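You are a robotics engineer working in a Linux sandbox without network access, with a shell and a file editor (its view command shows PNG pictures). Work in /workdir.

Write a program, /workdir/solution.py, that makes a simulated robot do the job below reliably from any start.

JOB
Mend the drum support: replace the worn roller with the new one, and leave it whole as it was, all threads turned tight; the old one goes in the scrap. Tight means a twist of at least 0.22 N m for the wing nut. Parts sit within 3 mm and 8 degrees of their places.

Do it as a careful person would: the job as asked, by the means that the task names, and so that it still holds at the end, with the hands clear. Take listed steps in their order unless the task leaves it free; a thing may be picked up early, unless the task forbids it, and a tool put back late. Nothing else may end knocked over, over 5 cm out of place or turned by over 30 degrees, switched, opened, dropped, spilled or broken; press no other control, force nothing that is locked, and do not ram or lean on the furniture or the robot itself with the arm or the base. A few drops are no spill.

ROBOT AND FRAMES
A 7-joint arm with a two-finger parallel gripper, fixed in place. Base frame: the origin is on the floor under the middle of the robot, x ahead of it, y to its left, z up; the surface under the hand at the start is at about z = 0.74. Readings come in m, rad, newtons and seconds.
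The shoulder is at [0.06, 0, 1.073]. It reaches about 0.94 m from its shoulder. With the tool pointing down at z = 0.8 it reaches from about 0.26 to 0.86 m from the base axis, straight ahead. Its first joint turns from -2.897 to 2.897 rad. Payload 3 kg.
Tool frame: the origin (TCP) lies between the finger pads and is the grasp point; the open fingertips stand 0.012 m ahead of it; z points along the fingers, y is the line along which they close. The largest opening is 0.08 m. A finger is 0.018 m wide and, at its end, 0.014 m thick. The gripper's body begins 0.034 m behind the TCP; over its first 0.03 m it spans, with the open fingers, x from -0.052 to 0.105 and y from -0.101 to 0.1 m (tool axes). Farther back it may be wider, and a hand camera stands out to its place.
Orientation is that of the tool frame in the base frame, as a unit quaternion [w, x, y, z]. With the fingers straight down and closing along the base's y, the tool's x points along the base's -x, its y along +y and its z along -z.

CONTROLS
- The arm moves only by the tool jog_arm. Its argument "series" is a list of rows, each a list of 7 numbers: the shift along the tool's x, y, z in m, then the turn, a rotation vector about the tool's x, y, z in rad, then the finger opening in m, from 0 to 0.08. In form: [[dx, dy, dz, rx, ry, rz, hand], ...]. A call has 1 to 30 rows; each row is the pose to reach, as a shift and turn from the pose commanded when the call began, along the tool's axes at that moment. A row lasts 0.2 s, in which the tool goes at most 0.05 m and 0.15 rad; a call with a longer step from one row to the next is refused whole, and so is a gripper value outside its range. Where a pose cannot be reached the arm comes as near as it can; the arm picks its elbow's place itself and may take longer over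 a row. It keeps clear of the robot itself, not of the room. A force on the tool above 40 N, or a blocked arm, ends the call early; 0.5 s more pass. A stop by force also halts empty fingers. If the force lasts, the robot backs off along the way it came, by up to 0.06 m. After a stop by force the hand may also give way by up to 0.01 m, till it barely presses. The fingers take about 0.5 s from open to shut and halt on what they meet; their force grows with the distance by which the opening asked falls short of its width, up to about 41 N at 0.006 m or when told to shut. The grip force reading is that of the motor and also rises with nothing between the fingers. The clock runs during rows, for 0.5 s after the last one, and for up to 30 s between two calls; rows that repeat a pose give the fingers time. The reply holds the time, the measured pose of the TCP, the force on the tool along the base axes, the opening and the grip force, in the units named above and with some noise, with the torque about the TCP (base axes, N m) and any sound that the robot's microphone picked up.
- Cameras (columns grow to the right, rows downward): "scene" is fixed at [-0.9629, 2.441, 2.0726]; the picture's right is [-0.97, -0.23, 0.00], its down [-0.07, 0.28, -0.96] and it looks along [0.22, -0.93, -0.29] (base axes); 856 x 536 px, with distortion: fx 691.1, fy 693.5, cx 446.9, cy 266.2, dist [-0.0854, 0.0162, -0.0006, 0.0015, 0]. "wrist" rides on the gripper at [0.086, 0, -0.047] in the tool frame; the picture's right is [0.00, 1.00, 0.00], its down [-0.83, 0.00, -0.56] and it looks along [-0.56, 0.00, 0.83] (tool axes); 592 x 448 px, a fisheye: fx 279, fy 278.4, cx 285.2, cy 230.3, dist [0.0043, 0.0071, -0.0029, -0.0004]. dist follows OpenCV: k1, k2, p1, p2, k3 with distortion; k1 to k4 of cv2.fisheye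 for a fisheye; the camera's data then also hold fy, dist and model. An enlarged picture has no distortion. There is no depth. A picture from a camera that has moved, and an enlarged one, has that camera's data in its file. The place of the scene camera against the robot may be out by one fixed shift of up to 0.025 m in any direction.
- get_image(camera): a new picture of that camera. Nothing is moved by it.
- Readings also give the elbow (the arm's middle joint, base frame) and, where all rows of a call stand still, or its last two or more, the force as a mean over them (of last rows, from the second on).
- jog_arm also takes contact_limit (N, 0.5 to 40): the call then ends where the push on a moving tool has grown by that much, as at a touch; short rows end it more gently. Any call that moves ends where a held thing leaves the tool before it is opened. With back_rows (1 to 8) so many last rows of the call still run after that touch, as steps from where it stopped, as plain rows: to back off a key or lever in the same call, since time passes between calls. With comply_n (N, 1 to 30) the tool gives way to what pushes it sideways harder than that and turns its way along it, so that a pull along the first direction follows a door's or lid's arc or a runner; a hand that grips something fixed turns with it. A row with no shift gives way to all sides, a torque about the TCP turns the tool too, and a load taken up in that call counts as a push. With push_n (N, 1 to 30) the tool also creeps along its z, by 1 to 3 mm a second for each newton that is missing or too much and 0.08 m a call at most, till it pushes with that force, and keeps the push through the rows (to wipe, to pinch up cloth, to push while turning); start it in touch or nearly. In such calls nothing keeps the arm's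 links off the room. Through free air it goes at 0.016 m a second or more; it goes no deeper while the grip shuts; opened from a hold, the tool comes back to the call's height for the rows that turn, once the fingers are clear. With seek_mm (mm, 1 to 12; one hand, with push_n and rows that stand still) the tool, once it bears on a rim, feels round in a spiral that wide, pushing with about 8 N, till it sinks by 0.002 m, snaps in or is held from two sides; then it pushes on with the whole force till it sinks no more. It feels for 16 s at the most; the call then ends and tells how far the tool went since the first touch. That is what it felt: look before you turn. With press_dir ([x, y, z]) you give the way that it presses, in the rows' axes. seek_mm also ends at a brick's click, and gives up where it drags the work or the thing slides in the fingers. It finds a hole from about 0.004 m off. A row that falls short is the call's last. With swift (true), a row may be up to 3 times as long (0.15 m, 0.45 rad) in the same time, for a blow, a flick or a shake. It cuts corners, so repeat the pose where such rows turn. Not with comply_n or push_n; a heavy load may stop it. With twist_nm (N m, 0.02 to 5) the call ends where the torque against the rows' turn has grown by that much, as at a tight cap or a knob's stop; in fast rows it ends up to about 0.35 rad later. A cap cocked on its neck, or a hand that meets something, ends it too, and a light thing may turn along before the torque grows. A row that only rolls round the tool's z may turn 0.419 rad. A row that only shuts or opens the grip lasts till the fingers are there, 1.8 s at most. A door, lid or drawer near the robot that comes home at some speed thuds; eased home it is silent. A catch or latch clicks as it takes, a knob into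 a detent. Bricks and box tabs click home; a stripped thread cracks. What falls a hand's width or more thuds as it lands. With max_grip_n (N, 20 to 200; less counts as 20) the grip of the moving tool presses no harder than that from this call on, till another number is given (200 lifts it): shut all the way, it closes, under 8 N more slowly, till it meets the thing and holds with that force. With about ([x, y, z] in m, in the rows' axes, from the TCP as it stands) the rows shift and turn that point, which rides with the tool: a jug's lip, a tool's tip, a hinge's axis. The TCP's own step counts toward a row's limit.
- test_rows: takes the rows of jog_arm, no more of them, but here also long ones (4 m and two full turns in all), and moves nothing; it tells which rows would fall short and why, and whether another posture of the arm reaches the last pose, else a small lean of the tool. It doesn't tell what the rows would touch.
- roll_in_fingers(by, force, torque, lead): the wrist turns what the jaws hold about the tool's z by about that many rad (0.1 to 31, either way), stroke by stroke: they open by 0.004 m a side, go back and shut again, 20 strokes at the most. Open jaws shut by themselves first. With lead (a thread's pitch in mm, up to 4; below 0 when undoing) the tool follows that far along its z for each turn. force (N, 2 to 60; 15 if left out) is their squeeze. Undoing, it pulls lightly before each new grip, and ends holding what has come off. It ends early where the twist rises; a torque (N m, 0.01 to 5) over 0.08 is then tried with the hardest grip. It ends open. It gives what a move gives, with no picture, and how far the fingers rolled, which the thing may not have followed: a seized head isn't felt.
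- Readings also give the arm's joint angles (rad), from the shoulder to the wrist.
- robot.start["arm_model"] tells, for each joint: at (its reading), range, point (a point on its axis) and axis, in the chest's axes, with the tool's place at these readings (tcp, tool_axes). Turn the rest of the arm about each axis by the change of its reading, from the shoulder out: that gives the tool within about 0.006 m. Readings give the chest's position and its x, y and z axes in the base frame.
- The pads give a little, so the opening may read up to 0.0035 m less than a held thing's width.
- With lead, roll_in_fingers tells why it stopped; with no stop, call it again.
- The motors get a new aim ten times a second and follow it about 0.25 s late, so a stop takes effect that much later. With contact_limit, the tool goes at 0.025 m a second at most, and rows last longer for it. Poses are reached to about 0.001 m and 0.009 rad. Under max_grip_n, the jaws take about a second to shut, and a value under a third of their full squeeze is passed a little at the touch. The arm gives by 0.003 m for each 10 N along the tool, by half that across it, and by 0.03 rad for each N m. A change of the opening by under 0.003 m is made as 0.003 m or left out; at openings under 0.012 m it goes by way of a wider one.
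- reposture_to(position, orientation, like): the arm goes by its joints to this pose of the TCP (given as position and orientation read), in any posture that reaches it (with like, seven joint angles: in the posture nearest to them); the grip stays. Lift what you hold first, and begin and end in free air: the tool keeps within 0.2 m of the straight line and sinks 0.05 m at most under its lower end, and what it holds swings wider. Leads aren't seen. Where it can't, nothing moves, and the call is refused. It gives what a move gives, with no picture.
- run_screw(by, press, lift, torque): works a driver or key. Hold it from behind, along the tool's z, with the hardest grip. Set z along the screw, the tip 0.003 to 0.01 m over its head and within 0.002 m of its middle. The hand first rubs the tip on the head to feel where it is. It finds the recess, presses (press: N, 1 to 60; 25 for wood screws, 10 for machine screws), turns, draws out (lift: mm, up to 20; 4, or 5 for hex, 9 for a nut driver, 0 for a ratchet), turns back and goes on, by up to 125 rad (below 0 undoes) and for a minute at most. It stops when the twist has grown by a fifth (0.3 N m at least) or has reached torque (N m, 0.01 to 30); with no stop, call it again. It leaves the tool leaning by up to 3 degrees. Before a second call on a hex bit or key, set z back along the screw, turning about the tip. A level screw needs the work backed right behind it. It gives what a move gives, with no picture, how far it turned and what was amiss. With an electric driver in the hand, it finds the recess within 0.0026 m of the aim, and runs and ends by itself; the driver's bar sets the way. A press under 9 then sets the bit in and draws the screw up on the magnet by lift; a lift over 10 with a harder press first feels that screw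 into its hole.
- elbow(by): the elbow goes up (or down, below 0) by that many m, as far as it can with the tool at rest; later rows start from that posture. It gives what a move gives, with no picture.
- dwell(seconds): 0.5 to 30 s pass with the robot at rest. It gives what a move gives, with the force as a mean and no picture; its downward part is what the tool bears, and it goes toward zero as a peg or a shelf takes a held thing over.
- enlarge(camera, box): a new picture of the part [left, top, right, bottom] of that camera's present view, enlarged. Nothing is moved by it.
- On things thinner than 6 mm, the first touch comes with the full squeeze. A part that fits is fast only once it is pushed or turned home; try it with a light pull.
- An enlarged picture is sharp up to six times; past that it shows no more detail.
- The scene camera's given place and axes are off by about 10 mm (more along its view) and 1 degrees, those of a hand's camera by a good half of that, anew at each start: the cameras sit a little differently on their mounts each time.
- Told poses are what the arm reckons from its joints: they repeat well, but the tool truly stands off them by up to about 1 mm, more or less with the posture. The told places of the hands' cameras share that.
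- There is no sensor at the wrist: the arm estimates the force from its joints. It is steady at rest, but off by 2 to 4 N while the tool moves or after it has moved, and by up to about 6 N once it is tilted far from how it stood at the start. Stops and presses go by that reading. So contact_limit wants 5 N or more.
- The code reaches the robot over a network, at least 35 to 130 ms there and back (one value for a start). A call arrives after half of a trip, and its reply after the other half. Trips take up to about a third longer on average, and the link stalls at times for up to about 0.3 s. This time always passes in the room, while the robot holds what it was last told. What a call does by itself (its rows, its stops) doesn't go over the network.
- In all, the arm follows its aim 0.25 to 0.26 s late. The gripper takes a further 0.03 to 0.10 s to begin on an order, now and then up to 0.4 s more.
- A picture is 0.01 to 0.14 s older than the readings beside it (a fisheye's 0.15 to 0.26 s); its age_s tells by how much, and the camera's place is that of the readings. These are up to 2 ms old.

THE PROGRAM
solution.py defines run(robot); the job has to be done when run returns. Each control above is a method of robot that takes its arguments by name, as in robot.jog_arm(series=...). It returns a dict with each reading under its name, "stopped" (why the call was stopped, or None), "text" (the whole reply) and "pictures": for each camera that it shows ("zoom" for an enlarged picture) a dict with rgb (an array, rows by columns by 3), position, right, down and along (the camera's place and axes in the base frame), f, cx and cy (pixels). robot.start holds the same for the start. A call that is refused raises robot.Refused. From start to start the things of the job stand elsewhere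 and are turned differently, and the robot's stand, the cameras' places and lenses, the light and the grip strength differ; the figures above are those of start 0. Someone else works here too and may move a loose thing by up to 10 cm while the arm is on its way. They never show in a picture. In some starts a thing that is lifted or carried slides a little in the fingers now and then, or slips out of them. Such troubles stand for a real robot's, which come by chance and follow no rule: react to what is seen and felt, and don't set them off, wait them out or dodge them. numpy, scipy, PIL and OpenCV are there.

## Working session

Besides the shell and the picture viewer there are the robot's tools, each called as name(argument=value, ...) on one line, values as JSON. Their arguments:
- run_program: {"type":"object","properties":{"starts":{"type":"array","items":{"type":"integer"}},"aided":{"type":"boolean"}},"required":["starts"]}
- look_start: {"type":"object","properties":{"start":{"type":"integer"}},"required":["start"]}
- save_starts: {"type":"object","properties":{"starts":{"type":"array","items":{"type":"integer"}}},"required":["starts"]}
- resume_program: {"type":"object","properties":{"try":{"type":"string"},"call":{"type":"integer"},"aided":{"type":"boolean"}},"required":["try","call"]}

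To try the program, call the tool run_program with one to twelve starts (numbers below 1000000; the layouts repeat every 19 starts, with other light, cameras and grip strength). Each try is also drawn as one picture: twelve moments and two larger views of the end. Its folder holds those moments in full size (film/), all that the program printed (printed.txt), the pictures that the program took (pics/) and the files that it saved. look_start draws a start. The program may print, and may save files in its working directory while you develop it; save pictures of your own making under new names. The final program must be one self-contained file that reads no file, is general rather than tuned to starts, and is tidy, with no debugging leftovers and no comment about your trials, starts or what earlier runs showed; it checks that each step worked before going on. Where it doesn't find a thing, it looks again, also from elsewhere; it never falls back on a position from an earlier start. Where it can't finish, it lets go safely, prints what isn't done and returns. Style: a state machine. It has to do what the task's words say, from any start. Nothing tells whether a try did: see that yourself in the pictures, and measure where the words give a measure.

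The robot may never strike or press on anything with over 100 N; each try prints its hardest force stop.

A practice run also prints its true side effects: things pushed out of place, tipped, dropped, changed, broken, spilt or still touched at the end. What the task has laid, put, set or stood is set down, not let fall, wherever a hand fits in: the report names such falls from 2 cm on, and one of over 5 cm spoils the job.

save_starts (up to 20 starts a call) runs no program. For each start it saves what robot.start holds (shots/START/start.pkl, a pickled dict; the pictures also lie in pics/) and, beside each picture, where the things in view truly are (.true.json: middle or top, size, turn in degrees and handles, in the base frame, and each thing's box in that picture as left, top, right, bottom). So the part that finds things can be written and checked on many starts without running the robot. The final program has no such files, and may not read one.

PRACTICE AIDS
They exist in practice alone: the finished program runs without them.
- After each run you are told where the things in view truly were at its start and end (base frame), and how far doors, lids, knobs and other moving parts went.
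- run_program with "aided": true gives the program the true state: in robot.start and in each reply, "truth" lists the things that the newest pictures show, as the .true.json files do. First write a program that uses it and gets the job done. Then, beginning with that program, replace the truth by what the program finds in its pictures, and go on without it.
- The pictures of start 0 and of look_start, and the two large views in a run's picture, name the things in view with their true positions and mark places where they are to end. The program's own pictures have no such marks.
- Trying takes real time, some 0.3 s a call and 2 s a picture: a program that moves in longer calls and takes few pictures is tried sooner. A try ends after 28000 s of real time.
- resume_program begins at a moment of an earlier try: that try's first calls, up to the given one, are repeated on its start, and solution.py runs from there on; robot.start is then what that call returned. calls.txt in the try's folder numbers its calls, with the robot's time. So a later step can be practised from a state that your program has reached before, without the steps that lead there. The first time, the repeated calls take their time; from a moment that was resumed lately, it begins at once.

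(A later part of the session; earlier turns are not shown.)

```bash
cd /workdir; cat src/4_arm.py src/5_scene.py
```

```text
# ---------------------------------------------------------------- arm and camera

SHOULDER = np.array([0.06, 0.0, 1.073])
DOWN = pose(turn=(0, math.pi, 0))
FINGERTIPS = 0.012
WIDEST = 0.08
EMPTY = 0.001
WRIST_RANGE = (-108 * DEG, 198 * DEG)
CLEAR_HEIGHT = TABLE + 0.11
STIFFNESS = 2100.0  # N/m, along the tool


class Mishap(Exception):
    """A step has gone wrong; it is tried again after a new look."""


class Obstructed(Mishap):
    """Something is where there should have been room."""


class GiveUp(Exception):
    """The job cannot be finished."""


def bearing(point):
    return math.atan2(point[1] - SHOULDER[1], point[0] - SHOULDER[0])


def tool_pose(position, heading, pitch=0.0):
    """Fingers down, with the camera behind them on this heading; a pitch above zero raises the camera."""
    return flat(position, heading) @ DOWN @ pose(turn=(0, pitch, 0))


def backed(tool, distance):
    return tool @ pose(-distance * UP)


def lean_and_heading(tool):
    """The tool's lean from straight down, and its heading counted within the wrist's range."""
    lean = swing(-UP, tool[:3, 2])
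    middle = bearing(tool[:3, 3]) + 45 * DEG
    return lean, middle + wrap(yaw_of(pose(turn=-lean) @ tool @ DOWN) - middle)


def wrist_turn(tool):
    return lean_and_heading(tool)[1] - bearing(tool[:3, 3])


def reachable(tool):
    wrist = tool[:3, 3] - 0.21 * tool[:3, 2] - SHOULDER
    outward = tool[:2, 2] @ unit(wrist[:2])
    return (np.linalg.norm(wrist[:2]) > 0.24 and np.linalg.norm(wrist) < 0.79
            and outward < 1.2 * apart(tool[:3, 3], SHOULDER) - 0.2
            and WRIST_RANGE[0] < wrist_turn(tool) < WRIST_RANGE[1])


class Arm:
    """Moves the tool to poses in the base frame, keeping track of the pose last commanded."""

    def __init__(self, robot):
        self.robot = robot
        self.read(robot.start)
        self.aim = self.pose
        self.opening = self.gripped = WIDEST
        self.holding = False
        self.idle_force = self.force

    def read(self, reply):
        w, x, y, z = reply["orientation"]
        self.pose = pose(reply["position"], Rotation.from_quat([x, y, z, w]).as_rotvec())
        self.gap = reply["finger_gap"]
        self.force = np.array(reply["force"])
        self.twist = reply["wrist_torque"][2]
        self.twisted = max(abs(reply["joint angles"][k]) for k in (2, 4)) > 1.4
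        self.text = reply["text"]

    @property
    def push(self):
        """How much harder the tool bears down than it did in free air."""
        return self.force[2] - self.idle_force[2]

    def jog(self, path, **options):
        """One call through these poses; tells whether it ran to its end."""
        rows, turn = [], np.zeros(3)
        for T in path:
            step = inv(self.aim) @ T
            before, turn = turn, rotvec(step)
            if turn @ before < -4:
                turn = turn - 2 * math.pi * unit(turn)
            rows.append([float(value) for value in (*step[:3, 3], *turn, self.opening)])
        reply = self.robot.jog_arm(series=rows, **options)
        self.read(reply)
        stop, short = reply["stopped"] or "", "out of reach" in self.text
        self.aim = self.pose if stop or short or "push_n" in options else path[-1]
        if self.holding and (self.gap < EMPTY or "left the tool" in stop or stop and self.gap < self.gripped - 4 * MM):
            self.holding = False
            raise Mishap("it has slipped out of the fingers")
        if stop and not options:
            raise Mishap("the arm has met something")
        return not (stop or short)

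    def move(self, goal, step=0.04, turn_step=0.14, **options):
        """Straight to the goal; tells whether it got there without a stop."""
        (lean, heading), (last_lean, last_heading) = lean_and_heading(self.aim), lean_and_heading(goal)
        start, way = self.aim[:3, 3], goal[:3, 3] - self.aim[:3, 3]
        turn = np.linalg.norm(last_lean - lean) + abs(last_heading - heading)
        count = math.ceil(max(np.linalg.norm(way) / step, turn / turn_step) - 1e-3)
        path = [pose(start + way * share, lean + (last_lean - lean) * share)
                @ tool_pose((0, 0, 0), heading + (last_heading - heading) * share)
                for share in np.linspace(0, 1, count + 1)[1:]]
        return all(self.jog(path[k:k + 24], **options) for k in range(0, count, 24))

    def travel(self, goal, height=CLEAR_HEIGHT):
        """Up, over at no less than this height, and down; slowly with something in the fingers."""
        step = 0.015 if self.holding else 0.04
        over = at_height(goal, max(height, goal[2, 3]))
        self.move(at_height(self.aim, max(height, self.aim[2, 3])), step)
        if self.twisted and not self.holding:
            self.untwist()
        if not self.move(over, step) and self.miss(over) > 0.01:
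            self.untwist()
            if not self.move(over, step) and self.miss(over) > 0.02 and goal[2, 3] < height:
                raise Mishap("the arm cannot reach there")
        self.aim = self.pose if self.miss(self.aim) > 1 * MM else self.aim
        self.move(goal, step)

    def untwist(self):
        """Brings an arm whose shoulder or wrist has crept round back to its plain posture, high above the table."""
        heading = bearing(self.aim[:3, 3])
        ready = tool_pose(SHOULDER + 0.45 * spun(heading)[:3, 0], heading)
        self.move(at_height(self.aim, max(self.aim[2, 3], TABLE + 0.22)))
        self.move(ready)
        x, y, z, w = Rotation.from_matrix(ready[:3, :3]).as_quat().tolist()
        with contextlib.suppress(self.robot.Refused):
            self.read(self.robot.reposture_to(position=ready[:3, 3].tolist(), orientation=[w, x, y, z],
                                              like=[heading, -0.1, 0, 2.1, 0, 1.1, 0]))
        self.aim = self.pose

    def miss(self, goal):
        return np.linalg.norm(self.pose[:3, 3] - goal[:3, 3]) + 0.1 * np.linalg.norm(rotvec(inv(self.pose) @ goal))

    def settle(self, goal):
        """Goes to a near goal in free air and corrects what is left."""
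        self.move(goal, step=0.01)
        if self.miss(goal) > 1.2 * MM:
            self.aim = self.pose
            self.move(goal, step=0.01)
        self.idle_force = self.force

    def lower(self, goal):
        """Gently to the goal, or till the tool touches something; tells how far above it that is."""
        for _ in range(4):
            before = self.pose[2, 3]
            if self.move(goal, step=1.6 * MM, contact_limit=6) or before - self.pose[2, 3] < 0.7 * MM:
                break
        return self.pose[2, 3] - goal[2, 3]

    def press(self, newtons, **options):
        self.jog([self.aim] * 12, push_n=newtons, **options)

    def ease(self):
        """Takes the push off whatever the tool bears on."""
        for _ in range(3):
            if self.push < 4:
                break
            self.jog([shifted(self.aim, UP * min(0.012, (self.push - 1) / STIFFNESS))])
        self.aim = self.pose

    def set_fingers(self, opening):
        self.opening, self.holding = opening, False
        self.jog([self.aim])

    def shut_fingers(self):
        """Shuts the fingers slowly, and once more if the first touch has stopped them."""
        self.opening = 0
        if not self.jog([self.aim], max_grip_n=100):
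            self.jog([self.aim])
        self.gripped = self.gap

    def roll(self, heading, turn_step=0.4, **options):
        """Turns the upright tool on the spot; tells whether it got there without a stop."""
        return self.move(tool_pose(self.aim[:3, 3], heading), turn_step=turn_step, **options)

    def comes_up(self):
        """Whether the gripped thing follows a light pull."""
        start, height = self.aim, self.pose[2, 3]
        self.move(shifted(start, 4 * MM * UP))
        if self.pose[2, 3] - height > 2.5 * MM:
            return True
        self.move(start)
        return False

    def resisting_twist(self):
        """The twist on the gripped thing: the reading, less that with the fingers open for a moment."""
        twists = []
        for _ in range(4):
            self.jog([self.aim] * 2)
            twists.append(self.twist)
        self.set_fingers(self.gap + 0.01)
        idle = self.twist
        self.shut_fingers()
        return np.mean(twists) - idle


class Camera:
    """The hand camera; error is its true pose in the told one, once that has been measured."""

    def __init__(self, arm):
        self.arm = arm
        self.error = np.eye(4)
        self.lens = View(arm.robot.start["pictures"]["wrist"], self.error)
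        self.mount = inv(arm.pose) @ self.lens.told

    def take(self, target=None, radius=None):
        """A picture once the arm is at rest, enlarged round the target if a radius is given."""
        arm = self.arm
        time.sleep(0.5)
        if radius is None:
            reply = arm.robot.get_image(camera="wrist")
        else:
            self.lens.told, self.lens.error = arm.pose @ self.mount, self.error
            size = np.array(self.lens.rgb.shape[1::-1])
            middle = self.lens.project(target).clip(30, size - 30)
            half = max(50, radius / MM * self.lens.scale(target))
            corners = np.array([middle - half, middle + half]).clip(0, size)
            reply = arm.robot.enlarge(camera="wrist", box=[int(c) for c in corners.ravel()])
        view = View(reply["pictures"]["wrist" if radius is None else "zoom"], self.error)
        arm.pose = view.told @ inv(self.mount)
        view.fingers = [(hand(round(arm.gap / MM)), arm.pose)]
        return view

    def stand(self, target, turn, height, back):
        """The tool pose with the camera this high over the target and this far before it, or as near as it gets."""
        tool = tool_pose(target + height * UP, bearing(target) + turn)
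        tool = shifted(tool, back * tool[:3, 0] - tool[:3, :3] @ self.mount[:3, 3])
        tool = at_height(tool, max(tool[2, 3], CLEAR_HEIGHT))
        out, way = apart(tool[:3, 3], SHOULDER), flat((0, 0, 0), bearing(tool[:3, 3]))[:3, 0]
        farthest = math.sqrt(0.77 ** 2 - (tool[2, 3] + 0.21 - SHOULDER[2]) ** 2)
        return shifted(tool, way * (np.clip(out, 0.28, farthest) - out))


def covered(view, points, shapes):
    """Which points of a grid lie behind or just beside the shapes."""
    behind = hidden(points.reshape(-1, 3), view.eye, shapes).reshape(points.shape[:2])
    return cv2.dilate(np.uint8(behind), np.ones((5, 5))) > 0


def changes(before, after, centre, known):
    """(strength, place) of the spots in which two views from one place differ, apart from known shapes."""
    points = grid(centre, np.arange(-0.5, 0.5, 0.002))
    pictures = [np.log(sample(view.smooth, view.project(points))) for view in (before, after)]
    details = [picture - cv2.GaussianBlur(picture, (0, 0), 5) for picture in pictures]
    around = np.ones((3, 3))
    change = sum(np.maximum(0, np.maximum(a - cv2.dilate(b, around), cv2.erode(b, around) - a))
                 for a, b in (details, details[::-1])).max(2)
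    change *= after.shows(after.project(points)) & ~covered(after, points, known + before.fingers + after.fingers)
    change = cv2.GaussianBlur(change, (0, 0), 3)
    peaks = (change == cv2.dilate(change, np.ones((31, 31)))) & (change > 0.08)
    return list(zip(change[peaks], points[peaks]))


class TableMap:
    """How far each place is from anything on the table but the known things; below zero within it."""

    CELL = 0.004
    HALF = 0.5

    def __init__(self, view, plate, known):
        self.centre = plate[:3, 3]
        points = grid(self.centre, np.arange(-self.HALF, self.HALF, self.CELL))
        pixels = view.project(points)
        colour = cv2.GaussianBlur(sample(view.smooth, pixels), (0, 0), 1)
        colour /= colour.sum(2, keepdims=True)
        before_plate = (abs(apply(inv(plate), points)[..., :2] - (-0.11, 0)) < (0.05, 0.15)).all(2)
        bare = np.linalg.norm(colour - np.median(colour[before_plate], 0), axis=2) < 0.01
        taken = ~(bare & view.shows(pixels) | covered(view, points, known))
        taken = cv2.morphologyEx(np.uint8(taken), cv2.MORPH_OPEN, np.ones((3, 3)))
        self.cells = self.CELL * (cv2.distanceTransform(1 - taken, cv2.DIST_L2, 5)
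                                  - cv2.distanceTransform(taken, cv2.DIST_L2, 5))

    def room(self, points):
        index = np.round((points - self.centre + self.HALF) / self.CELL).astype(int).clip(0, len(self.cells) - 1)
        return self.cells[index[..., 0], index[..., 1]]

    def overlap(self, bodies):
        """How far the bodies may reach down into unknown things, which are taken to rise from their borders."""
        points = np.vstack([apply(T, shape.points[::3]) for shape, T in bodies])
        tops = np.interp(-self.room(points), (0, 0.015, 0.17), (0, 0.06, 0.3))
        return max(0.0, (TABLE + tops - points[:, 2]).max())


# ---------------------------------------------------------------- what is where

SUPPORT = [(PLATE, np.eye(4))] + [(shape, at @ SEATS[shape]) for at in STATIONS for shape in (ROLLER, BRACE)]
STACK = [(POSTS, np.eye(4)), (ROLLER, SEATS[ROLLER]), (BRACE, SEATS[BRACE])]
STACK_LEVELS = [0.012, 0.024, 0.036, 0.045, 0.053, 0.062]
MEASURING_LOOKS = [(0, 0.17, 0.07), (90, 0.15, 0.03), (90, 0.11, 0.13), (0, 0.11, 0.13), (-90, 0.15, 0.03),
                   (-90, 0.11, 0.11)]


def distinct(peaks, count):
    """The first poses of a search that differ from each other."""
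    poses = []
    for _, T in peaks:
        if all(np.linalg.norm(T[:3, 3] - other[:3, 3]) > 0.008 or (T[:3, :3] * other[:3, :3]).sum() < 2.8
               for other in poses):
            poses.append(T)
            if len(poses) == count:
                break
    return poses


def warmth(view, shape, T, others):
    """How much redder than green the picture is just within the edges of a shape."""
    points = np.vstack([shape.middle, shape.points[view.edges(shape, T, others)]])
    red, green, _ = sample(view.rgb, view.project(apply(T, 0.9 * points + 0.1 * shape.middle))[None])[0].T + 10.0
    return float(np.median((red - green) / (red + green)))


class Scene:
    """Finds the support and the loose things, and keeps what is known of them."""

    def __init__(self, camera):
        self.camera = camera
        self.worn, self.new = roller("worn roller", (0.07, 1)), roller("new roller", (-1, 0.07))
        self.clip, self.brace, self.nut, self.tray = clip(), brace(), wing_nut(), scrap_tray()
        self.things = [self.worn, self.new, self.clip, self.brace, self.nut, self.tray]
        self.plate = self.station = self.table = self.first_view = None
        self.worn_side, self.neutral = 0, 0.0
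        self.fixed = []

    def others(self, thing=None):
        """All known shapes but this thing's, with their poses."""
        return self.fixed + [(other.shape, other.pose) for other in self.things if not (other is thing or other.lost)]

    def look(self, target, turn, height, back, radius=None):
        tool = self.camera.stand(target, turn, height, back)
        if self.table is not None:
            tool = shifted(tool, self.table.overlap(hand_at(tool, WIDEST)) * UP)
        self.camera.arm.travel(tool)
        return self.camera.take(target, radius)

    def overlook(self, plate):
        return self.look(plate[:3, 3], 0, 0.38, 0.23)

    def find_support(self, heading):
        """Looks for the support on this heading, and for the side on which its roller is worn."""
        way = spun(heading)[:3, 0]
        self.camera.arm.travel(tool_pose(0.55 * way + 1.08 * UP, heading, -0.3))
        turns = [spun(yaw * DEG) for yaw in range(0, 360, 3)]
        starts = [shifted(T, 0.6 * way + TABLE * UP) for T in turns]
        for guess in distinct(search(self.camera.take(), SUPPORT, starts, 0.42, 0.005), 3):
            view = self.look(guess[:3, 3], 0, 0.36, 0.12)
            for T in distinct(search(view, SUPPORT, [shifted(T, guess[:3, 3]) for T in turns], 0.2, 0.003), 1):
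                view = self.camera.take(T[:3, 3], 0.18)
                T, share = refine([view], SUPPORT, T, ROUGH, (), (8, 6, 4, 2, 1))
                braces = [(BRACE, T @ at @ SEATS[BRACE]) for at in STATIONS]
                warm = [warmth(view, ROLLER, T @ at @ SEATS[ROLLER], braces) for at in STATIONS]
                if share > FAIR_SHARE and abs(warm[0] - warm[1]) > 0.04:
                    self.worn_side, self.neutral = int(np.argmax(warm)), min(warm)
                    self.station = flat(at_height(T, TABLE)[:3, 3], yaw_of(T)) @ STATIONS[self.worn_side]
                    return True
        return False

    def measure_station(self):
        """Measures the worn roller's station and the camera's mounting together, from several sides."""
        middle = np.array([0.015, 0, 0.05])
        rough = np.array([*apply(self.station, middle)[:2], 0, 0, 0])
        views, seen = [], []
        rows, values = [np.hstack([np.zeros((3, 2)), np.diag([0.3, 0.3, 0.1])])], [np.zeros(3)]
        for turn, height, back in MEASURING_LOOKS:
            target = np.array([*rough[:2], TABLE + middle[2]])
            view = self.look(target, turn * DEG, height, back, 0.065)
            starts = [flat(target - view.told[:3, :3] @ rough[2:] + rise * UP, yaw_of(self.station) + yaw * DEG)
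                      @ pose(-middle) for rise in (0, -0.008, 0.008, -0.018, 0.018) for yaw in (-3, 0, 3)]
            fits = [refine([view], STACK, T, ROUGH, (), (4, 2.5, 1.5, 0.8))
                    for T in distinct(search(view, STACK, starts, 0.03, MM), 4)]
            T, share = max(fits, key=lambda f: f[1], default=(None, 0))
            if share > GOOD_SHARE:
                views.append(view)
                seen.append(T)
                rows.append(np.hstack([np.eye(3)[:, :2], -view.told[:3, :3]]))
                values.append(apply(T, middle) - target[2] * UP)
                rough = np.linalg.lstsq(np.vstack(rows), np.concatenate(values), rcond=None)[0]
        if len(views) < 4:
            return False
        yaw = np.angle(sum(np.exp(1j * yaw_of(T)) for T in seen))

        def station(x):
            return flat(np.array([*rough[:2], TABLE]) + x[6:9], yaw + x[9]) @ pose(-middle * (1, 1, 0))

        def layout(x):
            for view in views:
                view.error = pose(rough[2:] + x[:3], x[3:6])
            return [(shape, station(x) @ T) for shape, T in STACK]

        x, shares = fit(views, layout, [5 * MM] * 3 + [0.7 * DEG] * 3 + [5 * MM, 5 * MM, 0.3 * MM, 2 * DEG],
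                        (), (3, 2.5, 1.5, 0.8, 0.5))
        if np.median(shares) < 0.45:
            return False
        self.camera.error, self.station = pose(rough[2:] + x[:3], x[3:6]), station(x)
        self.plate = self.station @ inv(STATIONS[self.worn_side])
        sound = self.plate @ STATIONS[1 - self.worn_side]
        self.fixed = [(PLATE, self.plate), (POSTS, self.station), (POSTS, sound)]
        self.fixed += [(shape, sound @ T) for shape, T in SEATS.items()]
        for part in (self.worn, self.clip, self.brace, self.nut):
            part.pose, part.lost = self.station @ SEATS[part.shape], False
        return True

    def map_table(self):
        view = self.overlook(self.plate)
        self.table = TableMap(view, self.plate, self.others())
        self.first_view = self.first_view or view
        return view

    def look_for(self, thing, *where):
        view = self.look(*where)
        if thing.lost:
            view.ignore(self.others(thing))
        return view

    def solids(self, thing):
        """The other shapes that neither pass through the thing, nor bear it, nor may lie in it."""
        others = self.fixed if thing is self.tray else self.others(thing)
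        return [(shape, T) for shape, T in others if shape not in (POSTS, PLATE, TRAY)]

    def plausible(self, thing, view, T):
        """Whether the thing's colour is right, and the place is near and not that of something else."""
        solids = self.solids(thing)
        return (thing.warmth[0] < warmth(view, thing.shape, T, self.others(thing)) - self.neutral < thing.warmth[1]
                and self.table.room(T[:3, 3]) > -thing.shape.radius - 0.01 and apart(T[:3, 3], SHOULDER) < 0.9
                and all(apart(T[:3, 3], where[:3, 3]) > 0.02 for shape, where in solids if shape is thing.shape)
                and clearance([(thing.shape, T)], solids) > -4 * MM)

    def borne(self, thing, T):
        """Whether the thing would rest on the table or on something known."""
        height = lowest(thing.shape, T) - TABLE
        return abs(height) < 4 * MM or height > 0 and clearance([(thing.shape, T)], self.others(thing)) < 3 * MM

    def matches(self, thing, view, starts, radius, cell, tries, standing=False, least=FAIR_SHARE):
        """(share, pose) of the places at which the thing fits the view, the best first."""
        others = self.others(thing)
        spread = STANDING if standing or thing is self.tray else LOOSE
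        peaks = search(view, thing.alone, starts, radius, cell, others if radius < 0.02 else ())[:3000]
        middles = np.array([apply(T, thing.shape.middle) for _, T in peaks]).reshape(-1, 3)
        in_sight = ~hidden(middles, view.eye, self.solids(thing))
        found = []
        for T in distinct(itertools.compress(peaks, in_sight), tries):
            T, share = refine([view], thing.alone, T, spread, others, (max(2.5, 2 * cell / MM), 2, 1.2, 0.6))
            if share > least and self.plausible(thing, view, T):
                found.append((share, T))
        return sorted(found, key=lambda f: -f[0])

    def confirm(self, thing, guess):
        """The share of the thing's edges found in close looks near the guess, and its pose.

        A part has to fit two looks at once, which tells its height; the tray stands on the table.
        """
        middle, radius = apply(guess, thing.shape.middle), thing.shape.radius + 0.025
        height = max(0.15, 2.2 * thing.shape.radius)
        turns = thing.yaws(thing.rests[0][1] * DEG) if tilt_of(guess) < 10 * DEG else (-0.15, 0, 0.15)
        starts = [turned(guess, yaw * UP) for yaw in turns]
        others = self.others(thing)
        views, best, most = [], None, 0
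        for turn, back in ((0, 0.05), (90 * DEG, 0.08), (-90 * DEG, 0.08)):
            view = self.look_for(thing, middle, turn, height * (0.85 if turn else 1), back, radius)
            for first, T in views:
                sight = unit(apply(T, thing.shape.middle) - first.eye)
                deeper = [shifted(T, sight * depth * MM) for depth in range(-18, 19, 3)]
                for T in distinct(search(view, thing.alone, deeper, 2 * MM, MM, others), 2):
                    T, share = refine([first, view], thing.alone, T, LOOSE, others, (3, 2, 1.2, 0.8, 0.5))
                    if 0.3 < share < 0.75 and tilt_of(T) > 3 * DEG:
                        T, share = polish([first, view], thing.alone, T, share, others)
                    if share > most and self.borne(thing, T):
                        best, most = T, share
            if most > thing.enough:
                break
            found = self.matches(thing, view, starts, 0.015, MM, 5)[:1]
            if found and thing is self.tray:
                return found[0]
            views += [(view, T) for _, T in found]
            if turn and not views:
                break
        return most, best

    def look_round(self, thing, place, reach, turn=0.0):
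        """Poses at which the thing may lie within reach of a place, on the table or up on the shaft."""
        view = self.look_for(thing, place, turn, 0.13 + reach, 0.04, reach + thing.shape.radius + 0.01)
        shaft, close = self.station[:3, 3], reach < 0.08
        found = self.matches(thing, view, thing.resting(place, [TABLE + 2 * MM], close), reach, MM, 60)
        if apart(place, shaft) < reach + 0.03:
            starts = thing.resting(shaft, np.add(STACK_LEVELS, TABLE)) + thing.resting(shaft, [TABLE + 0.03], close)
            found += self.matches(thing, view, starts, 0.05, MM, 30)
        return distinct(sorted(found, key=lambda f: -f[0]), 2)

    def changed_spots(self, view, near):
        """Places where the table looks other than at first, the plainest and nearest first."""
        loose = [(thing.shape, thing.pose) for thing in self.things if not (thing.lost or thing is self.tray)]
        spots = changes(self.first_view, view, self.plate[:3, 3], loose)
        spots.sort(key=lambda spot: -spot[0] / (0.15 + apart(spot[1], near)))
        return [place for _, place in spots if self.table.room(place) > -0.04]

    def sightings(self, thing):
        """Poses at which the thing may lie: where it is expected, where the table has changed, or anywhere."""
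        if thing.pose is not None:
            yield thing.pose
        thing.lost = True
        view = self.map_table()
        last = self.station[:3, 3] if thing.pose is None else np.array([*thing.middle[:2], TABLE])
        spots = [] if thing.pose is None else self.changed_spots(view, last)
        for turn in (0, 90 * DEG, -90 * DEG, 180 * DEG):
            for place in spots[:2 if turn else 4]:
                yield from self.look_round(thing, place, 1.2 * thing.shape.radius, turn)
            if not turn:
                anywhere = thing.resting(self.plate[:3, 3], [TABLE])
                yield from distinct(self.matches(thing, view, anywhere, 0.45, 3 * MM, 40), 3)
            yield from self.look_round(thing, last, 0.07, turn)
        places = grid(last, np.arange(-2, 3) * 0.16).reshape(-1, 3)
        for place in sorted(places, key=lambda place: apart(place, last)):
            if self.table.room(place) > -0.02 and 0.25 < apart(place, SHOULDER) < 0.85:
                yield from self.look_round(thing, place, 0.1, 70 * DEG)

    def locate(self, thing):
        """Finds the thing; the more sightings there have been, the less is asked of the best one."""
        best, most = None, FAIR_SHARE
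        for count, guess in enumerate(self.sightings(thing)):
            share, T = self.confirm(thing, guess)
            if share > most:
                best, most = T, share
            if best is not None and most > thing.enough - 0.01 * count:
                break
        if best is None:
            raise GiveUp(f"the {thing.name} cannot be found")
        searched = thing.lost
        self.note(thing, best)
        if searched:
            self.map_table()

    def note(self, thing, T):
        """Takes a measured pose over; a thing seen on its seat or flat on the table is put exactly there."""
        if thing.pose is not None:
            T = thing.like(T, thing.pose)
        thing.pose, thing.lost = T, False
        if self.seated(thing):
            seat = self.station @ SEATS[thing.shape]
            thing.pose = seat if thing is self.brace else flat(seat[:3, 3], yaw_of(T))
        elif self.on_table(thing):
            thing.pose = at_height(levelled(T), TABLE)

    def lose(self, part, T):
        """Expects a part that has left the fingers at T to be back on the shaft, or upright on the table below."""
        seat = (self.station @ SEATS[part.shape])[:3, 3]
        place = seat if apart(T[:3, 3], seat) < 0.05 else (*T[:2, 3], TABLE)
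        part.pose, part.lost = flat(place, yaw_of(levelled(T))), True

    def seated(self, part):
        return (part.shape in SEATS and tilt_of(part.pose) < 6 * DEG
                and np.linalg.norm(part.pose[:3, 3] - (self.station @ SEATS[part.shape])[:3, 3]) < 2.8 * MM)

    def on_table(self, thing):
        return (tilt_of(thing.pose) < 6 * DEG and abs(thing.pose[2, 3] - TABLE) < 3 * MM
                and clearance([(thing.shape, shifted(thing.pose, -2 * MM * UP))], self.others(thing)) > 0)

    def in_tray(self, part):
        middle = apply(inv(self.tray.pose), part.middle)
        return abs(middle[:2]).max() < 0.05 and lowest(part.shape, part.pose) < TABLE + 0.008

    def on_stud(self, part):
        return apart(part.pose[:3, 3], self.station[:3, 3]) < 4 * MM and tilt_of(part.pose) < 12 * DEG

    def post_through(self, part):
        """The middle of the hole by which the part hangs on a post, if it does."""
        tops = apply(self.station, [(0, 0, 0.066), (0.05, 0, 0.058)])
        holes = apply(part.pose, [(x, 0, MM) for x in ((-0.025, 0.025) if part is self.brace else (0,))])
        return next((hole for hole in holes for top in tops if apart(hole, top) < 3 * MM and hole[2] < top[2]), None)

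    def free_places(self, part):
        """Places on the bare table with room to stand a part, the handiest first."""
        places = grid(self.station[:3, 3], np.arange(-0.4, 0.4, 0.02)).reshape(-1, 3)
        out = np.linalg.norm(places[:, :2] - SHOULDER[:2], axis=1)
        free = (self.table.room(places) > 0.07) & (out > 0.36) & (out < 0.72)
        for shape, T in self.others(part):
            free &= shape.distance(apply(inv(T), places + 2 * MM * UP)) > 0.07
        effort = np.linalg.norm(places - self.station[:3, 3], axis=1) + 0.5 * out
        return places[free][np.argsort(effort[free])]
```

```bash
cd /workdir; sed -n 1,330p src/6_job.py
```

```text
# ---------------------------------------------------------------- choosing how to hold and place

TIP_CLEARANCE = 2.8 * MM
PAD_WIDTH = 0.018
SLIDE = 0.025
TOPPLING = 82 * DEG
STEEPEST_GRIP = 50  # degrees
LEANS = np.array([pose(turn=(0, pitch * DEG, 0)) @ pose(turn=(roll * DEG, 0, 0))
                  for pitch in range(-55, 56) for roll in (0, -18, 18)])
UPS = (DOWN @ LEANS)[:, 2, :3].T


def hand_depth(gap, ups):
    """How low the hand, or its camera with some margin, reaches along these upward directions of the tool frame."""
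    return np.minimum((hand(round(gap / MM)).corners @ ups).min(0), (CAMERA_BOX.corners @ ups).min(0) - 5 * MM)


@dataclass
class Grip:
    """The tool's pose in the frame of a part, and the part's width there.

    In a regular grip the part can go onto the shaft. With a slide it is not gripped, but shifted
    that far under the shut fingers.
    """
    shape: Shape
    tool: np.ndarray
    width: float
    opening: float
    regular: bool = True
    slide: np.ndarray = None

    @property
    def level_pitch(self):
        """The tool's pitch at which the part is most nearly upright."""
        up = self.tool[2, :3]
        return math.atan2(up[0], -up[2])

    def standing(self):
        """A cost for the tilt and the fall with which the part is best stood down, and the tool's lean for it.

        A part that cannot be brought near enough to upright to settle that way is laid down flat.
        """
        depths = (apply(inv(self.tool), self.shape.corners) @ UPS).min(0)
        falls = np.maximum(0, depths - hand_depth(self.width, UPS))
        tilts = np.arccos(np.clip(self.tool[2, :3] @ UPS, -1, 1))
        costs = np.where(tilts < TOPPLING, 5 * tilts, 20 - tilts) + falls / (3 * MM) + 2 * abs(UPS[1])
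        return costs.min(), LEANS[costs.argmin()]

    def carrying(self, place, heading, lean):
        """The tool pose that has the part's middle over the place, and the part or the hand down on it."""
        tool = tool_pose((0, 0, 0), heading) @ lean
        part = tool @ inv(self.tool)
        low = min(lowest(self.shape, part), hand_depth(self.width, tool[2, :3]))
        return shifted(tool, place - apply(part, self.shape.middle) * (1, 1, 0) - low * UP)


def awkwardness(scene, part, tool, grip):
    """A cost for coming down to this pose and working the fingers; infinite if that cannot be done."""
    bodies = hand_at(tool, grip.opening)
    if not reachable(tool) or min(lowest(shape, T) for shape, T in bodies) < TABLE - MM:
        return math.inf
    passed = [(tool, grip.opening, 0.6 * MM), (tool, grip.width, 0.6 * MM)]
    passed += [(backed(tool, back), grip.opening, 2 * MM) for back in (0.003, 0.015, 0.035)]
    if grip.slide is not None:
        passed += [(shifted(tool, grip.slide * share), 0, 2 * MM) for share in (0.5, 1)]
    room = math.inf
    for T, opening, needed in passed:
        gap = clearance(hand_at(T, opening), scene.others(part))
        if gap < needed:
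            return math.inf
        room = min(room, gap)
    return 1.5 * max(0.0, 1 - room / 0.01) + 15 * scene.table.overlap(bodies)


def easiest(scene, part, options):
    """Of the (cost, tool pose, grip, result) options, the result that is cheapest with its awkwardness."""
    best, least = None, math.inf
    options = [(cost + 0.3 * abs(wrist_turn(tool)), tool, *rest) for cost, tool, *rest in options]
    for cost, tool, grip, result in sorted(options, key=lambda option: option[0]):
        if cost >= least:
            break
        cost += awkwardness(scene, part, tool, grip)
        if cost < least:
            best, least = result, cost
    return best


def regular_grips(part, floor):
    """The ways to take an upright part by its holds so that it can go onto the shaft."""
    for hold, side in itertools.product(part.holds, (1, -1)):
        closing = side * part.pose[:3, :3] @ hold.closing
        tips = apply(part.pose, np.multiply(hold.middle, MM))
        tips[2] = max(tips[2], floor + TIP_CLEARANCE)
        tool = tool_pose(tips + FINGERTIPS * UP, math.atan2(closing[1], closing[0]) - 90 * DEG)
        grip = Grip(part.shape, inv(part.pose) @ tool, hold.width, min(WIDEST, hold.width + 0.02))
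        at_seat = [reachable(T @ grip.tool) for T in part.seats()]
        if any(at_seat):
            cost = 0.8 * (not at_seat[0] and part.shape is not ROLLER) + 0.02 * math.hypot(*hold.middle[:2])
            yield cost, tool, grip, grip


def pinch(points):
    """The pads' hold on these points of the tool frame: its shakiness, middle and width, and the opening needed."""
    within = np.minimum(PAD_WIDTH / 2 - abs(points[:, 0]), FINGERTIPS - points[:, 2])
    sure, maybe = within > 1.2 * MM, within > -1.2 * MM
    width = np.ptp(points[sure, 1]) if sure.any() else 0
    if width < 3 * MM:
        return None
    middle = points[sure, 1].min() + width / 2
    opening = 2 * abs(points[within > -2.5 * MM, 1] - middle).max() + 0.008
    left, right = (sure & (outward > outward[maybe].max() - 0.4 * MM) for outward in (-points[:, 1], points[:, 1]))
    if not (left.any() and right.any()):
        return None
    skew = cdist(points[left, ::2], points[right, ::2]).min()
    bite = min(within[left].sum(), within[right].sum())
    return min(0.7 * skew / MM, 6) + 2 / (1 + bite / (6 * MM)) + (width < 0.006), middle, width, opening


def makeshift_grips(part, floor, tried):
    """The ways to pinch a part however it lies, to take it to a free place and stand it up there."""
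    points = apply(part.pose, part.shape.points)
    axis = min(part.pose[:3, :2].T, key=lambda axis: abs(axis[2]))
    for turn, pitch in itertools.product(range(0, 360, 10), (0, -10, 10, -20, 20, 35, STEEPEST_GRIP)):
        heading = math.atan2(axis[1], axis[0]) + turn * DEG
        central = backed(tool_pose(part.middle, heading, pitch * DEG), FINGERTIPS)
        central = shifted(central, (floor - lowest(hand(0), central)) * UP)
        if not reachable(central):
            continue
        local = apply(inv(central), points)
        for along, rise in itertools.product(np.linspace(-1, 1, 15), (0.8, 4.6, 8.5, 13, 19)):
            shift = along * part.shape.radius * spun(heading)[:3, 0] + rise * MM * UP
            hold = pinch(local - shift @ central[:3, :3])
            if hold and hold[-1] <= WIDEST:
                shakiness, middle, width, opening = hold
                tool = shifted(central, shift) @ pose((0, middle, 0))
                grip = Grip(part.shape, inv(part.pose) @ tool, width, opening, regular=False)
                cost = shakiness + grip.standing()[0] + abs(pitch * DEG) + 0.4 * abs(along)
                yield cost + sum(abs(width - earlier.width) < 2 * MM for earlier in tried), tool, grip, grip


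def parkings(grip, lean, places):
    """The places and headings for standing a held part down.

    One that stays overturned has to lie so that the hand can next lean steeply to its far end.
    """
    overturned = tilt_of(DOWN @ lean @ inv(grip.tool)) > TOPPLING
    for (rank, place), turn in itertools.product(enumerate(places), range(-90, 91, 45)):
        heading = bearing(place) + turn * DEG
        if overturned:
            tool = tool_pose(apply(flat(place, heading), (grip.shape.radius, 0, 0.016)), heading, STEEPEST_GRIP * DEG)
        else:
            tool = grip.carrying(place, heading, lean)
        yield 0.05 * rank, tool, grip, (place, heading)


def slides(part, others):
    """The ways to press on a cramped part with shut fingers and shift it to where it has more room."""
    walls = [(RIMS if shape is PLATE else shape, T) for shape, T in others]

    def room(shift):
        return min(0.02, clearance([(part.shape, shifted(part.pose, shift))], walls))

    now = room(np.zeros(3))
    ways = [SLIDE * level(angle) for angle in range(0, 360, 30)]
    gains = [(room(way) - now, way) for way in ways if min(room(way / 4), room(way / 2)) > now - MM]
    ways = sorted((entry for entry in gains if entry[0] > 5 * MM), key=lambda entry: -entry[0])[:3]
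    points = apply(part.pose, part.shape.points)
    spots = grid(part.middle, np.linspace(-1, 1, 9) * (part.shape.radius + 4 * MM)).reshape(-1, 3)
    for heading, spot in itertools.product(np.arange(0, 360, 30) * DEG, spots):
        within = ((PAD_WIDTH / 2, 0.014) - abs(apply(inv(flat(spot, heading)), points)[:, :2])).min(1)
        top = points[within > -1.5 * MM, 2].max(initial=TABLE)
        touched = points[(within > 3 * MM) & (points[:, 2] > top - MM)]
        for gain, way in ways if len(touched) > 4 else ():
            tool = tool_pose((*spot[:2], top + FINGERTIPS), heading)
            grip = Grip(part.shape, inv(part.pose) @ tool, 0, 0, regular=False, slide=way)
            yield 10 / len(touched) + 100 * (apart(touched.mean(0), part.middle) - gain), tool, grip, grip


# ---------------------------------------------------------------- the state machine

THREAD_PITCH = 1 * MM
THREAD_LENGTH = 6 * MM
TIGHTENING_TURN = 34 * DEG
TIGHT_TWIST = 0.42
STROKE = (-80 * DEG, 100 * DEG)
PAST_WINGS = 0.05
TRIES = 12


class State(Enum):
    SURVEY = auto()
    MEASURE = auto()
    NEXT_STEP = auto()
    CHECK = auto()
    REVIEW = auto()
    PICK = auto()
    SLIDE = auto()
    UNSCREW = auto()
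    LIFT = auto()
    PARK = auto()
    SCRAP = auto()
    SEAT = auto()
    SNAP = auto()
    TIGHTEN = auto()
    RELEASE = auto()
    FINISH = auto()
    END = auto()


class Job:
    """Each state is the method of its name, which returns the next state."""

    def __init__(self, robot):
        self.robot = robot
        self.arm = Arm(robot)
        self.camera = Camera(self.arm)
        self.scene = scene = Scene(self.camera)
        self.steps = [(scene.nut, State.PARK), (scene.brace, State.PARK), (scene.clip, State.PARK),
                      (scene.worn, State.SCRAP), (scene.new, State.SEAT), (scene.clip, State.SEAT),
                      (scene.brace, State.SEAT), (scene.nut, State.SEAT), (scene.worn, State.SCRAP)]
        self.headings = [22 * DEG, -25 * DEG, 70 * DEG, 10 * DEG]
        self.grip = None
        self.tried, self.mishaps = [], 0

    @property
    def part(self):
        return self.steps[0][0]

    @property
    def goal(self):
        return self.steps[0][1]

    def run(self):
        state = State.SURVEY
        try:
            while state is not State.END:
                try:
                    state = getattr(self, state.name.lower())()
                except Mishap as mishap:
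                    state = self.recover(mishap)
        except (GiveUp, Mishap, self.robot.Refused) as reason:
            self.give_up(reason)

    def survey(self):
        while self.headings:
            if self.scene.find_support(self.headings.pop(0)):
                return State.MEASURE
        raise GiveUp("the drum support with its worn roller cannot be found")

    def measure(self):
        if not self.scene.measure_station():
            return State.SURVEY
        self.scene.locate(self.scene.tray)
        self.scene.locate(self.scene.new)
        return State.NEXT_STEP

    def next_step(self):
        if not self.steps:
            return State.FINISH
        self.tried, self.mishaps = [], 0
        if self.goal is State.PARK:
            self.scene.map_table()
        return State.CHECK

    def check(self):
        """Looks where the step's part is: the step is done, or the part has to be picked up."""
        scene, part = self.scene, self.part
        scene.locate(part)
        if self.goal is State.SCRAP and not scene.seated(part):
            scene.locate(scene.tray)
        if part.seat is None:
            part.seat = part.pose if scene.seated(part) else scene.station @ SEATS[part.shape]
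        if {State.PARK: scene.on_table(part),
                State.SCRAP: scene.in_tray(part),
                State.SEAT: scene.seated(part) and part.fast}[self.goal]:
            self.steps.pop(0)
            return State.NEXT_STEP
        if len(self.tried) >= TRIES:
            raise GiveUp(f"the {part.name} will not go where it should")
        return State.PICK

    def review(self):
        """Finds the other loose things anew, as one of them may have come into the way."""
        for thing in self.scene.things:
            if not (thing is self.part or self.scene.seated(thing)):
                self.scene.locate(thing)
        self.scene.map_table()
        return State.CHECK

    def choose_grip(self, threaded):
        """A regular grip, a makeshift one or a slide; once gripping has gone wrong, making room comes first."""
        scene, part = self.scene, self.part
        floor = highest(BRACE, scene.brace.pose) if threaded else max(TABLE, lowest(part.shape, part.pose))
        kinds = [makeshift_grips(part, floor, self.tried)]
        if threaded or tilt_of(part.pose) < 4 * DEG:
            kinds.insert(0, regular_grips(part, floor))
        if scene.post_through(part) is None:
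            first = self.mishaps > 1 and all(grip.slide is None for grip in self.tried[-1:])
            kinds.insert(0 if first else len(kinds), slides(part, scene.others(part)))
        for options in kinds:
            grip = easiest(scene, part, options)
            if grip:
                return grip
        raise GiveUp(f"the hand cannot get at the {part.name}")

    def pick(self):
        arm, scene, part = self.arm, self.scene, self.part
        threaded = part is scene.nut and scene.on_stud(part)
        self.grip = grip = self.choose_grip(threaded)
        self.tried.append(grip)
        arm.opening = grip.opening
        arm.travel(backed(part.pose @ grip.tool, 0.035))
        if not scene.seated(part):
            view = self.camera.take(part.middle, part.shape.radius + 0.02)
            found = scene.matches(part, view, [part.pose], 0.006, MM, 2, standing=True, least=GOOD_SHARE)
            if found:
                part.pose = part.like(found[0][1], part.pose)
            elif scene.on_table(part):
                raise Mishap("it is not where it was")
        tool = part.pose @ grip.tool
        arm.settle(backed(tool, 0.022 if grip.regular else 0.03))
        if arm.lower(tool) > 2.5 * MM:
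            raise Obstructed("the fingers have landed on something")
        if grip.slide is not None:
            return State.SLIDE
        arm.ease()
        arm.shut_fingers()
        if arm.gap < EMPTY or grip.regular and abs(arm.gap + 1.5 * MM - grip.width) > 4.5 * MM:
```

```bash
cd /workdir; sed -n 331,610p src/6_job.py; cat dev/build.sh
```

```text
            raise Mishap("the fingers have not closed on it properly")
        return State.UNSCREW if threaded else State.LIFT

    def slide(self):
        arm, part = self.arm, self.part
        arm.press(8)
        arm.move(shifted(arm.aim, self.grip.slide), step=2 * MM, push_n=8)
        part.pose = shifted(part.pose, self.grip.slide)
        arm.move(shifted(arm.aim, 0.03 * UP), step=0.01)
        return State.CHECK

    def stroke_ends(self):
        return np.add(STROKE, bearing(self.scene.station[:3, 3]))

    def regrip_nut(self, heading, height):
        arm = self.arm
        arm.set_fingers(PAST_WINGS)
        arm.move(at_height(arm.aim, height + 5 * MM))
        arm.roll(heading)
        arm.settle(tool_pose((*self.scene.station[:2, 3], height), heading))
        arm.shut_fingers()
        if arm.gap < 0.007:
            raise Mishap("it is not on the stud")

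    def unscrew(self):
        """Turns the nut by half turns till it follows a light pull."""
        arm, nut = self.arm, self.part
        first, last = self.stroke_ends()
        height, seat = arm.aim[2, 3], (self.scene.station @ SEATS[NUT])[2, 3]
        risen = nut.pose[2, 3] - seat
        while risen < THREAD_LENGTH - 1.5 * MM or not arm.comes_up():
            if risen > THREAD_LENGTH + 4 * MM:
                raise Mishap("it does not come off")
            risen += (last - lean_and_heading(arm.aim)[1]) / (2 * math.pi) * THREAD_PITCH
            arm.roll(last)
            self.regrip_nut(first, height)
        self.grip.tool = shifted(self.grip.tool, (nut.pose[2, 3] - seat - THREAD_LENGTH) * UP)
        return State.LIFT

    def lift(self):
        arm, part = self.arm, self.part
        arm.holding = part.lost = True
        part.fast = part.shape not in (CLIP, NUT)
        if self.grip.regular:
            arm.move(shifted(arm.aim, 0.02 * UP), step=3 * MM)
            return self.goal
        post = self.scene.post_through(part)
        if post is None:
            arm.move(shifted(arm.aim, self.way_out()), step=3 * MM)
        else:
            face = part.pose[:3, 2] * np.sign(part.pose[2, 2])
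            arm.move(pose(post, swing(face, UP)) @ shifted(arm.aim, -post), step=MM, turn_step=0.04)
            arm.move(shifted(arm.aim, 0.02 * UP), step=3 * MM)
        return State.PARK

    def way_out(self):
        """The shift, straight up or slanted, that lifts a fallen part best clear of what is beside it."""
        bodies = [(self.part.shape, self.part.pose)] + hand_at(self.arm.aim, self.grip.width)
        others = self.scene.others(self.part)

        def room(way):
            return min(clearance([(shape, shifted(T, way * share)) for shape, T in bodies], others)
                       for share in (0.25, 0.5, 0.75, 1))

        ways = [0.02 * UP + out * level(angle) for out in (0.012, 0.03) for angle in range(0, 360, 45)]
        return 0.02 * UP if room(0.02 * UP) > -0.5 * MM else max(ways, key=room)

    def carry(self, tool):
        """Takes the held part to this tool pose, just clear of what lies along the way."""
        arm, shape = self.arm, self.part.shape
        way = np.linspace(arm.pose[:3, 3], tool[:3, 3], 20)
        tops = [highest(other, T) for other, T in self.scene.others() if other is not PLATE
                and min(apart(point, apply(T, other.middle)) for point in way) < other.radius + 0.07]
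        hang = max(T[2, 3] - lowest(shape, T @ inv(self.grip.tool)) for T in (arm.pose, tool))
        arm.travel(tool, max([TABLE + 0.035] + tops) + 0.008 + max(hang, 0.015))

    def see_grip(self):
        """Measures how the part sits in the fingers now."""
        arm, part = self.arm, self.part
        view = self.camera.take(apply(arm.pose @ inv(self.grip.tool), part.shape.middle), part.shape.radius + 0.012)
        held = arm.pose @ inv(self.grip.tool)
        spread = [2 * MM] * 3 + [3 * DEG] * 3
        fits = [refine([view], part.alone, shifted(held, -sunk * UP), spread) for sunk in (0, 4 * MM, 8 * MM)]
        T, share = max(fits, key=lambda f: f[1])
        if share > 0.45:
            self.grip.tool = inv(T) @ arm.pose

    def set_down(self, tool):
        """Lowers the held part till it rests; tells whether that was where the tool pose has it."""
        arm = self.arm
        arm.settle(shifted(tool, 0.012 * UP))
        if arm.lower(shifted(tool, -6 * MM * UP)) < 0.014:
            return True
        arm.move(shifted(arm.aim, 0.03 * UP))
        return False

    def park(self):
        """Stands the part on a free place, as upright as the hand can lean."""
        scene, part, grip = self.scene, self.part, self.grip
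        places = scene.free_places(part)
        while len(places):
            lean = grip.standing()[1]
            choice = easiest(scene, part, parkings(grip, lean, places[:80:2]))
            if choice is None:
                places = places[80:]
                continue
            self.carry(shifted(grip.carrying(*choice, lean), 0.025 * UP))
            self.see_grip()
            if 4 * DEG < tilt_of(inv(lean) @ grip.standing()[1]) < 25 * DEG:
                lean = grip.standing()[1]
            if self.set_down(grip.carrying(*choice, lean)):
                return State.RELEASE
            places = places[np.linalg.norm(places - choice[0], axis=1) > 0.09]
        raise GiveUp(f"there is no room to put the {part.name} down")

    def tool_in_tray(self):
        grip, tray = replace(self.grip, opening=self.grip.width + 0.008), self.scene.tray.pose
        options = []
        for x, y, turn, pitch in itertools.product((0, -0.02, 0.02), (0, -0.02, 0.02), range(0, 360, 45),
                                                   (0, -4, -8, -12, -18)):
            lean = pose(turn=(0, pitch * DEG, 0))
            tool = grip.carrying(apply(tray, (x, y, 0.004)), yaw_of(tray) + turn * DEG, lean)
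            options.append((10 * math.hypot(x, y) - 0.06 * pitch, tool, grip, tool))
        tool = easiest(self.scene, self.part, options)
        if tool is None:
            raise GiveUp("the hand cannot get into the scrap tray")
        return tool

    def scrap(self):
        scene, tray = self.scene, self.scene.tray
        self.carry(at_height(self.tool_in_tray(), CLEAR_HEIGHT))
        view = self.camera.take()
        view.fingers.append((ROLLER, self.arm.pose @ inv(self.grip.tool)))
        found = scene.matches(tray, view, tray.resting(tray.middle, [TABLE]), 0.12, 2 * MM, 5)
        if found:
            scene.note(tray, found[0][1])
        else:
            scene.locate(tray)
        tool = self.tool_in_tray()
        self.carry(shifted(tool, 0.04 * UP))
        return State.RELEASE if self.set_down(tool) else State.PARK

    def seat_pose(self):
        """Where the part is to go onto the shaft: as it was, or else turned so that it looks the same."""
        scene, part, grip = self.scene, self.part, self.grip
        options = []
        for rank, T in enumerate(part.seats()):
            if part is scene.nut:
                T = T @ flat(THREAD_LENGTH * UP, TIGHTENING_TURN)
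                cost = 5 * (wrist_turn(T @ grip.tool) < 10 * DEG)
            else:
                cost = 2 * (rank > 0 and part is not scene.new)
            options.append((cost, T @ grip.tool, grip, T))
        return easiest(scene, part, options)

    def seat(self):
        """Slides the part down the shaft, feeling for the way where it catches."""
        arm, part, grip = self.arm, self.part, self.grip
        place = self.seat_pose()
        if place is None:
            return State.PARK
        over_stud = (highest(POSTS, self.scene.station) + 0.008 - place[2, 3]) * UP
        self.carry(shifted(place @ grip.tool, over_stud))
        if part.shape is ROLLER:
            place = flat(place[:3, 3], yaw_of(arm.pose @ inv(grip.tool)))
        self.see_grip()
        if abs(grip.level_pitch) > 7 * DEG:
            return State.PARK
        tool = tool_pose((0, 0, 0), lean_and_heading(place @ grip.tool)[1])
        tool = shifted(tool, place[:3, 3] - (tool @ inv(grip.tool))[:3, 3])
        arm.settle(shifted(tool, over_stud))
        arm.lower(shifted(tool, -3 * MM * UP))
        for _ in range(4):
            if arm.pose[2, 3] - tool[2, 3] < 3 * MM:
                return {CLIP: State.SNAP, NUT: State.TIGHTEN}.get(part.shape, State.RELEASE)
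            arm.press(10, seek_mm=3)
        raise Mishap("it does not go onto the shaft")

    def snap(self):
        """Presses the clip into its groove."""
        arm = self.arm
        arm.press(29)
        heard = "snap" in arm.text
        arm.ease()
        if not heard and arm.comes_up():
            raise Mishap("it has not snapped in")
        self.part.fast = True
        return State.RELEASE

    def is_tight(self):
        """Turns on in small steps while the nut resists; tells whether it came to the full twist."""
        arm, twists = self.arm, []
        while wrist_turn(arm.aim) > WRIST_RANGE[0] + 6 * DEG:
            arm.roll(lean_and_heading(arm.aim)[1] - 6 * DEG)
            twists.append(arm.resisting_twist())
            if sum(twists[-2:]) / 2 > TIGHT_TWIST and len(twists) > 1:
                return True
            if len(twists) > 2 and max(twists[-2:]) < 0.15:
                break
        return False

    def tighten(self):
        """Runs the nut down by half turns till it is tight."""
        arm, nut = self.arm, self.part
        first, last = self.stroke_ends()
        height = highest(BRACE, self.scene.brace.pose) + TIP_CLEARANCE + FINGERTIPS
        for stroke in range(20):
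            while not arm.roll(first, 0.2, twist_nm=0.45):
                if self.is_tight():
                    nut.fast = True
                    return State.RELEASE
                if lean_and_heading(arm.aim)[1] < first:
                    break
            if stroke == 0 and arm.comes_up():
                arm.holding = True
                raise Mishap("it has not caught the thread")
            nut.pose, nut.lost = self.scene.station @ SEATS[NUT], False
            self.regrip_nut(lean_and_heading(arm.aim)[1] + math.pi, height)
        raise Mishap("it does not get tight")

    def release(self):
        arm, part = self.arm, self.part
        arm.ease()
        if arm.holding:
            part.pose, part.lost = arm.pose @ inv(self.grip.tool), False
            if tilt_of(part.pose) > 10 * DEG:
                self.scene.lose(part, part.pose)
        arm.set_fingers(min(WIDEST, self.grip.width + 0.01))
        arm.move(shifted(arm.aim, 0.03 * UP), step=0.01)
        return State.CHECK

    def finish(self):
        self.withdraw()
        print("The new roller is fitted and made fast; the worn one is in the scrap tray.")
        return State.END

    def withdraw(self):
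        self.arm.move(at_height(self.arm.aim, max(self.arm.aim[2, 3], TABLE + 0.28)))

    def recover(self, mishap):
        """Frees the hand after a mishap: a part that is still held is stood down and taken anew."""
        arm = self.arm
        if not self.steps:
            raise GiveUp(mishap)
        print(f"{self.part.name}: {mishap}")
        self.mishaps += 1
        if self.mishaps > TRIES:
            raise GiveUp(f"too much has gone wrong with the {self.part.name}")
        if self.scene.table is None:
            return State.SURVEY
        if arm.holding:
            arm.ease()
            return State.PARK
        if self.part.lost and self.grip:
            self.scene.lose(self.part, arm.pose @ inv(self.grip.tool))
        arm.set_fingers(max(arm.opening, self.grip.opening if self.grip else 0))
        return State.REVIEW if isinstance(mishap, Obstructed) else State.CHECK

    def give_up(self, reason):
        """Lets go of what is held on the first thing below, and says what is left to do."""
        arm = self.arm
        try:
            if arm.holding:
                arm.lower(at_height(arm.aim, TABLE))
                arm.ease()
            arm.set_fingers(max(arm.opening, min(WIDEST, arm.gap + 0.01)))
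            self.withdraw()
        except (Mishap, self.robot.Refused) as trouble:
            print(f"Could not withdraw: {trouble}")
        doing = {State.PARK: "taking off", State.SCRAP: "scrapping", State.SEAT: "fitting"}
        left = dict.fromkeys(f"{doing[goal]} the {part.name}" for part, goal in self.steps)
        print(f"Stopped, as {reason}. Not done: {'; '.join(left) or 'moving the hand clear'}.")


def run(robot):
    Job(robot).run()
#!/bin/bash
# build.sh            -> final program
# build.sh dev [opts] [extra.py] -> with the development shim
cd /workdir
cat src/[1-9]_*.py > solution.py
if [ "$1" = dev ]; then sed "s/DEVOPTS/$2/" dev/shim.py >> solution.py; [ -n "$3" ] && cat $3 >> solution.py; fi
python3 -c "import ast;ast.parse(open('solution.py').read())"; wc -l solution.py
```

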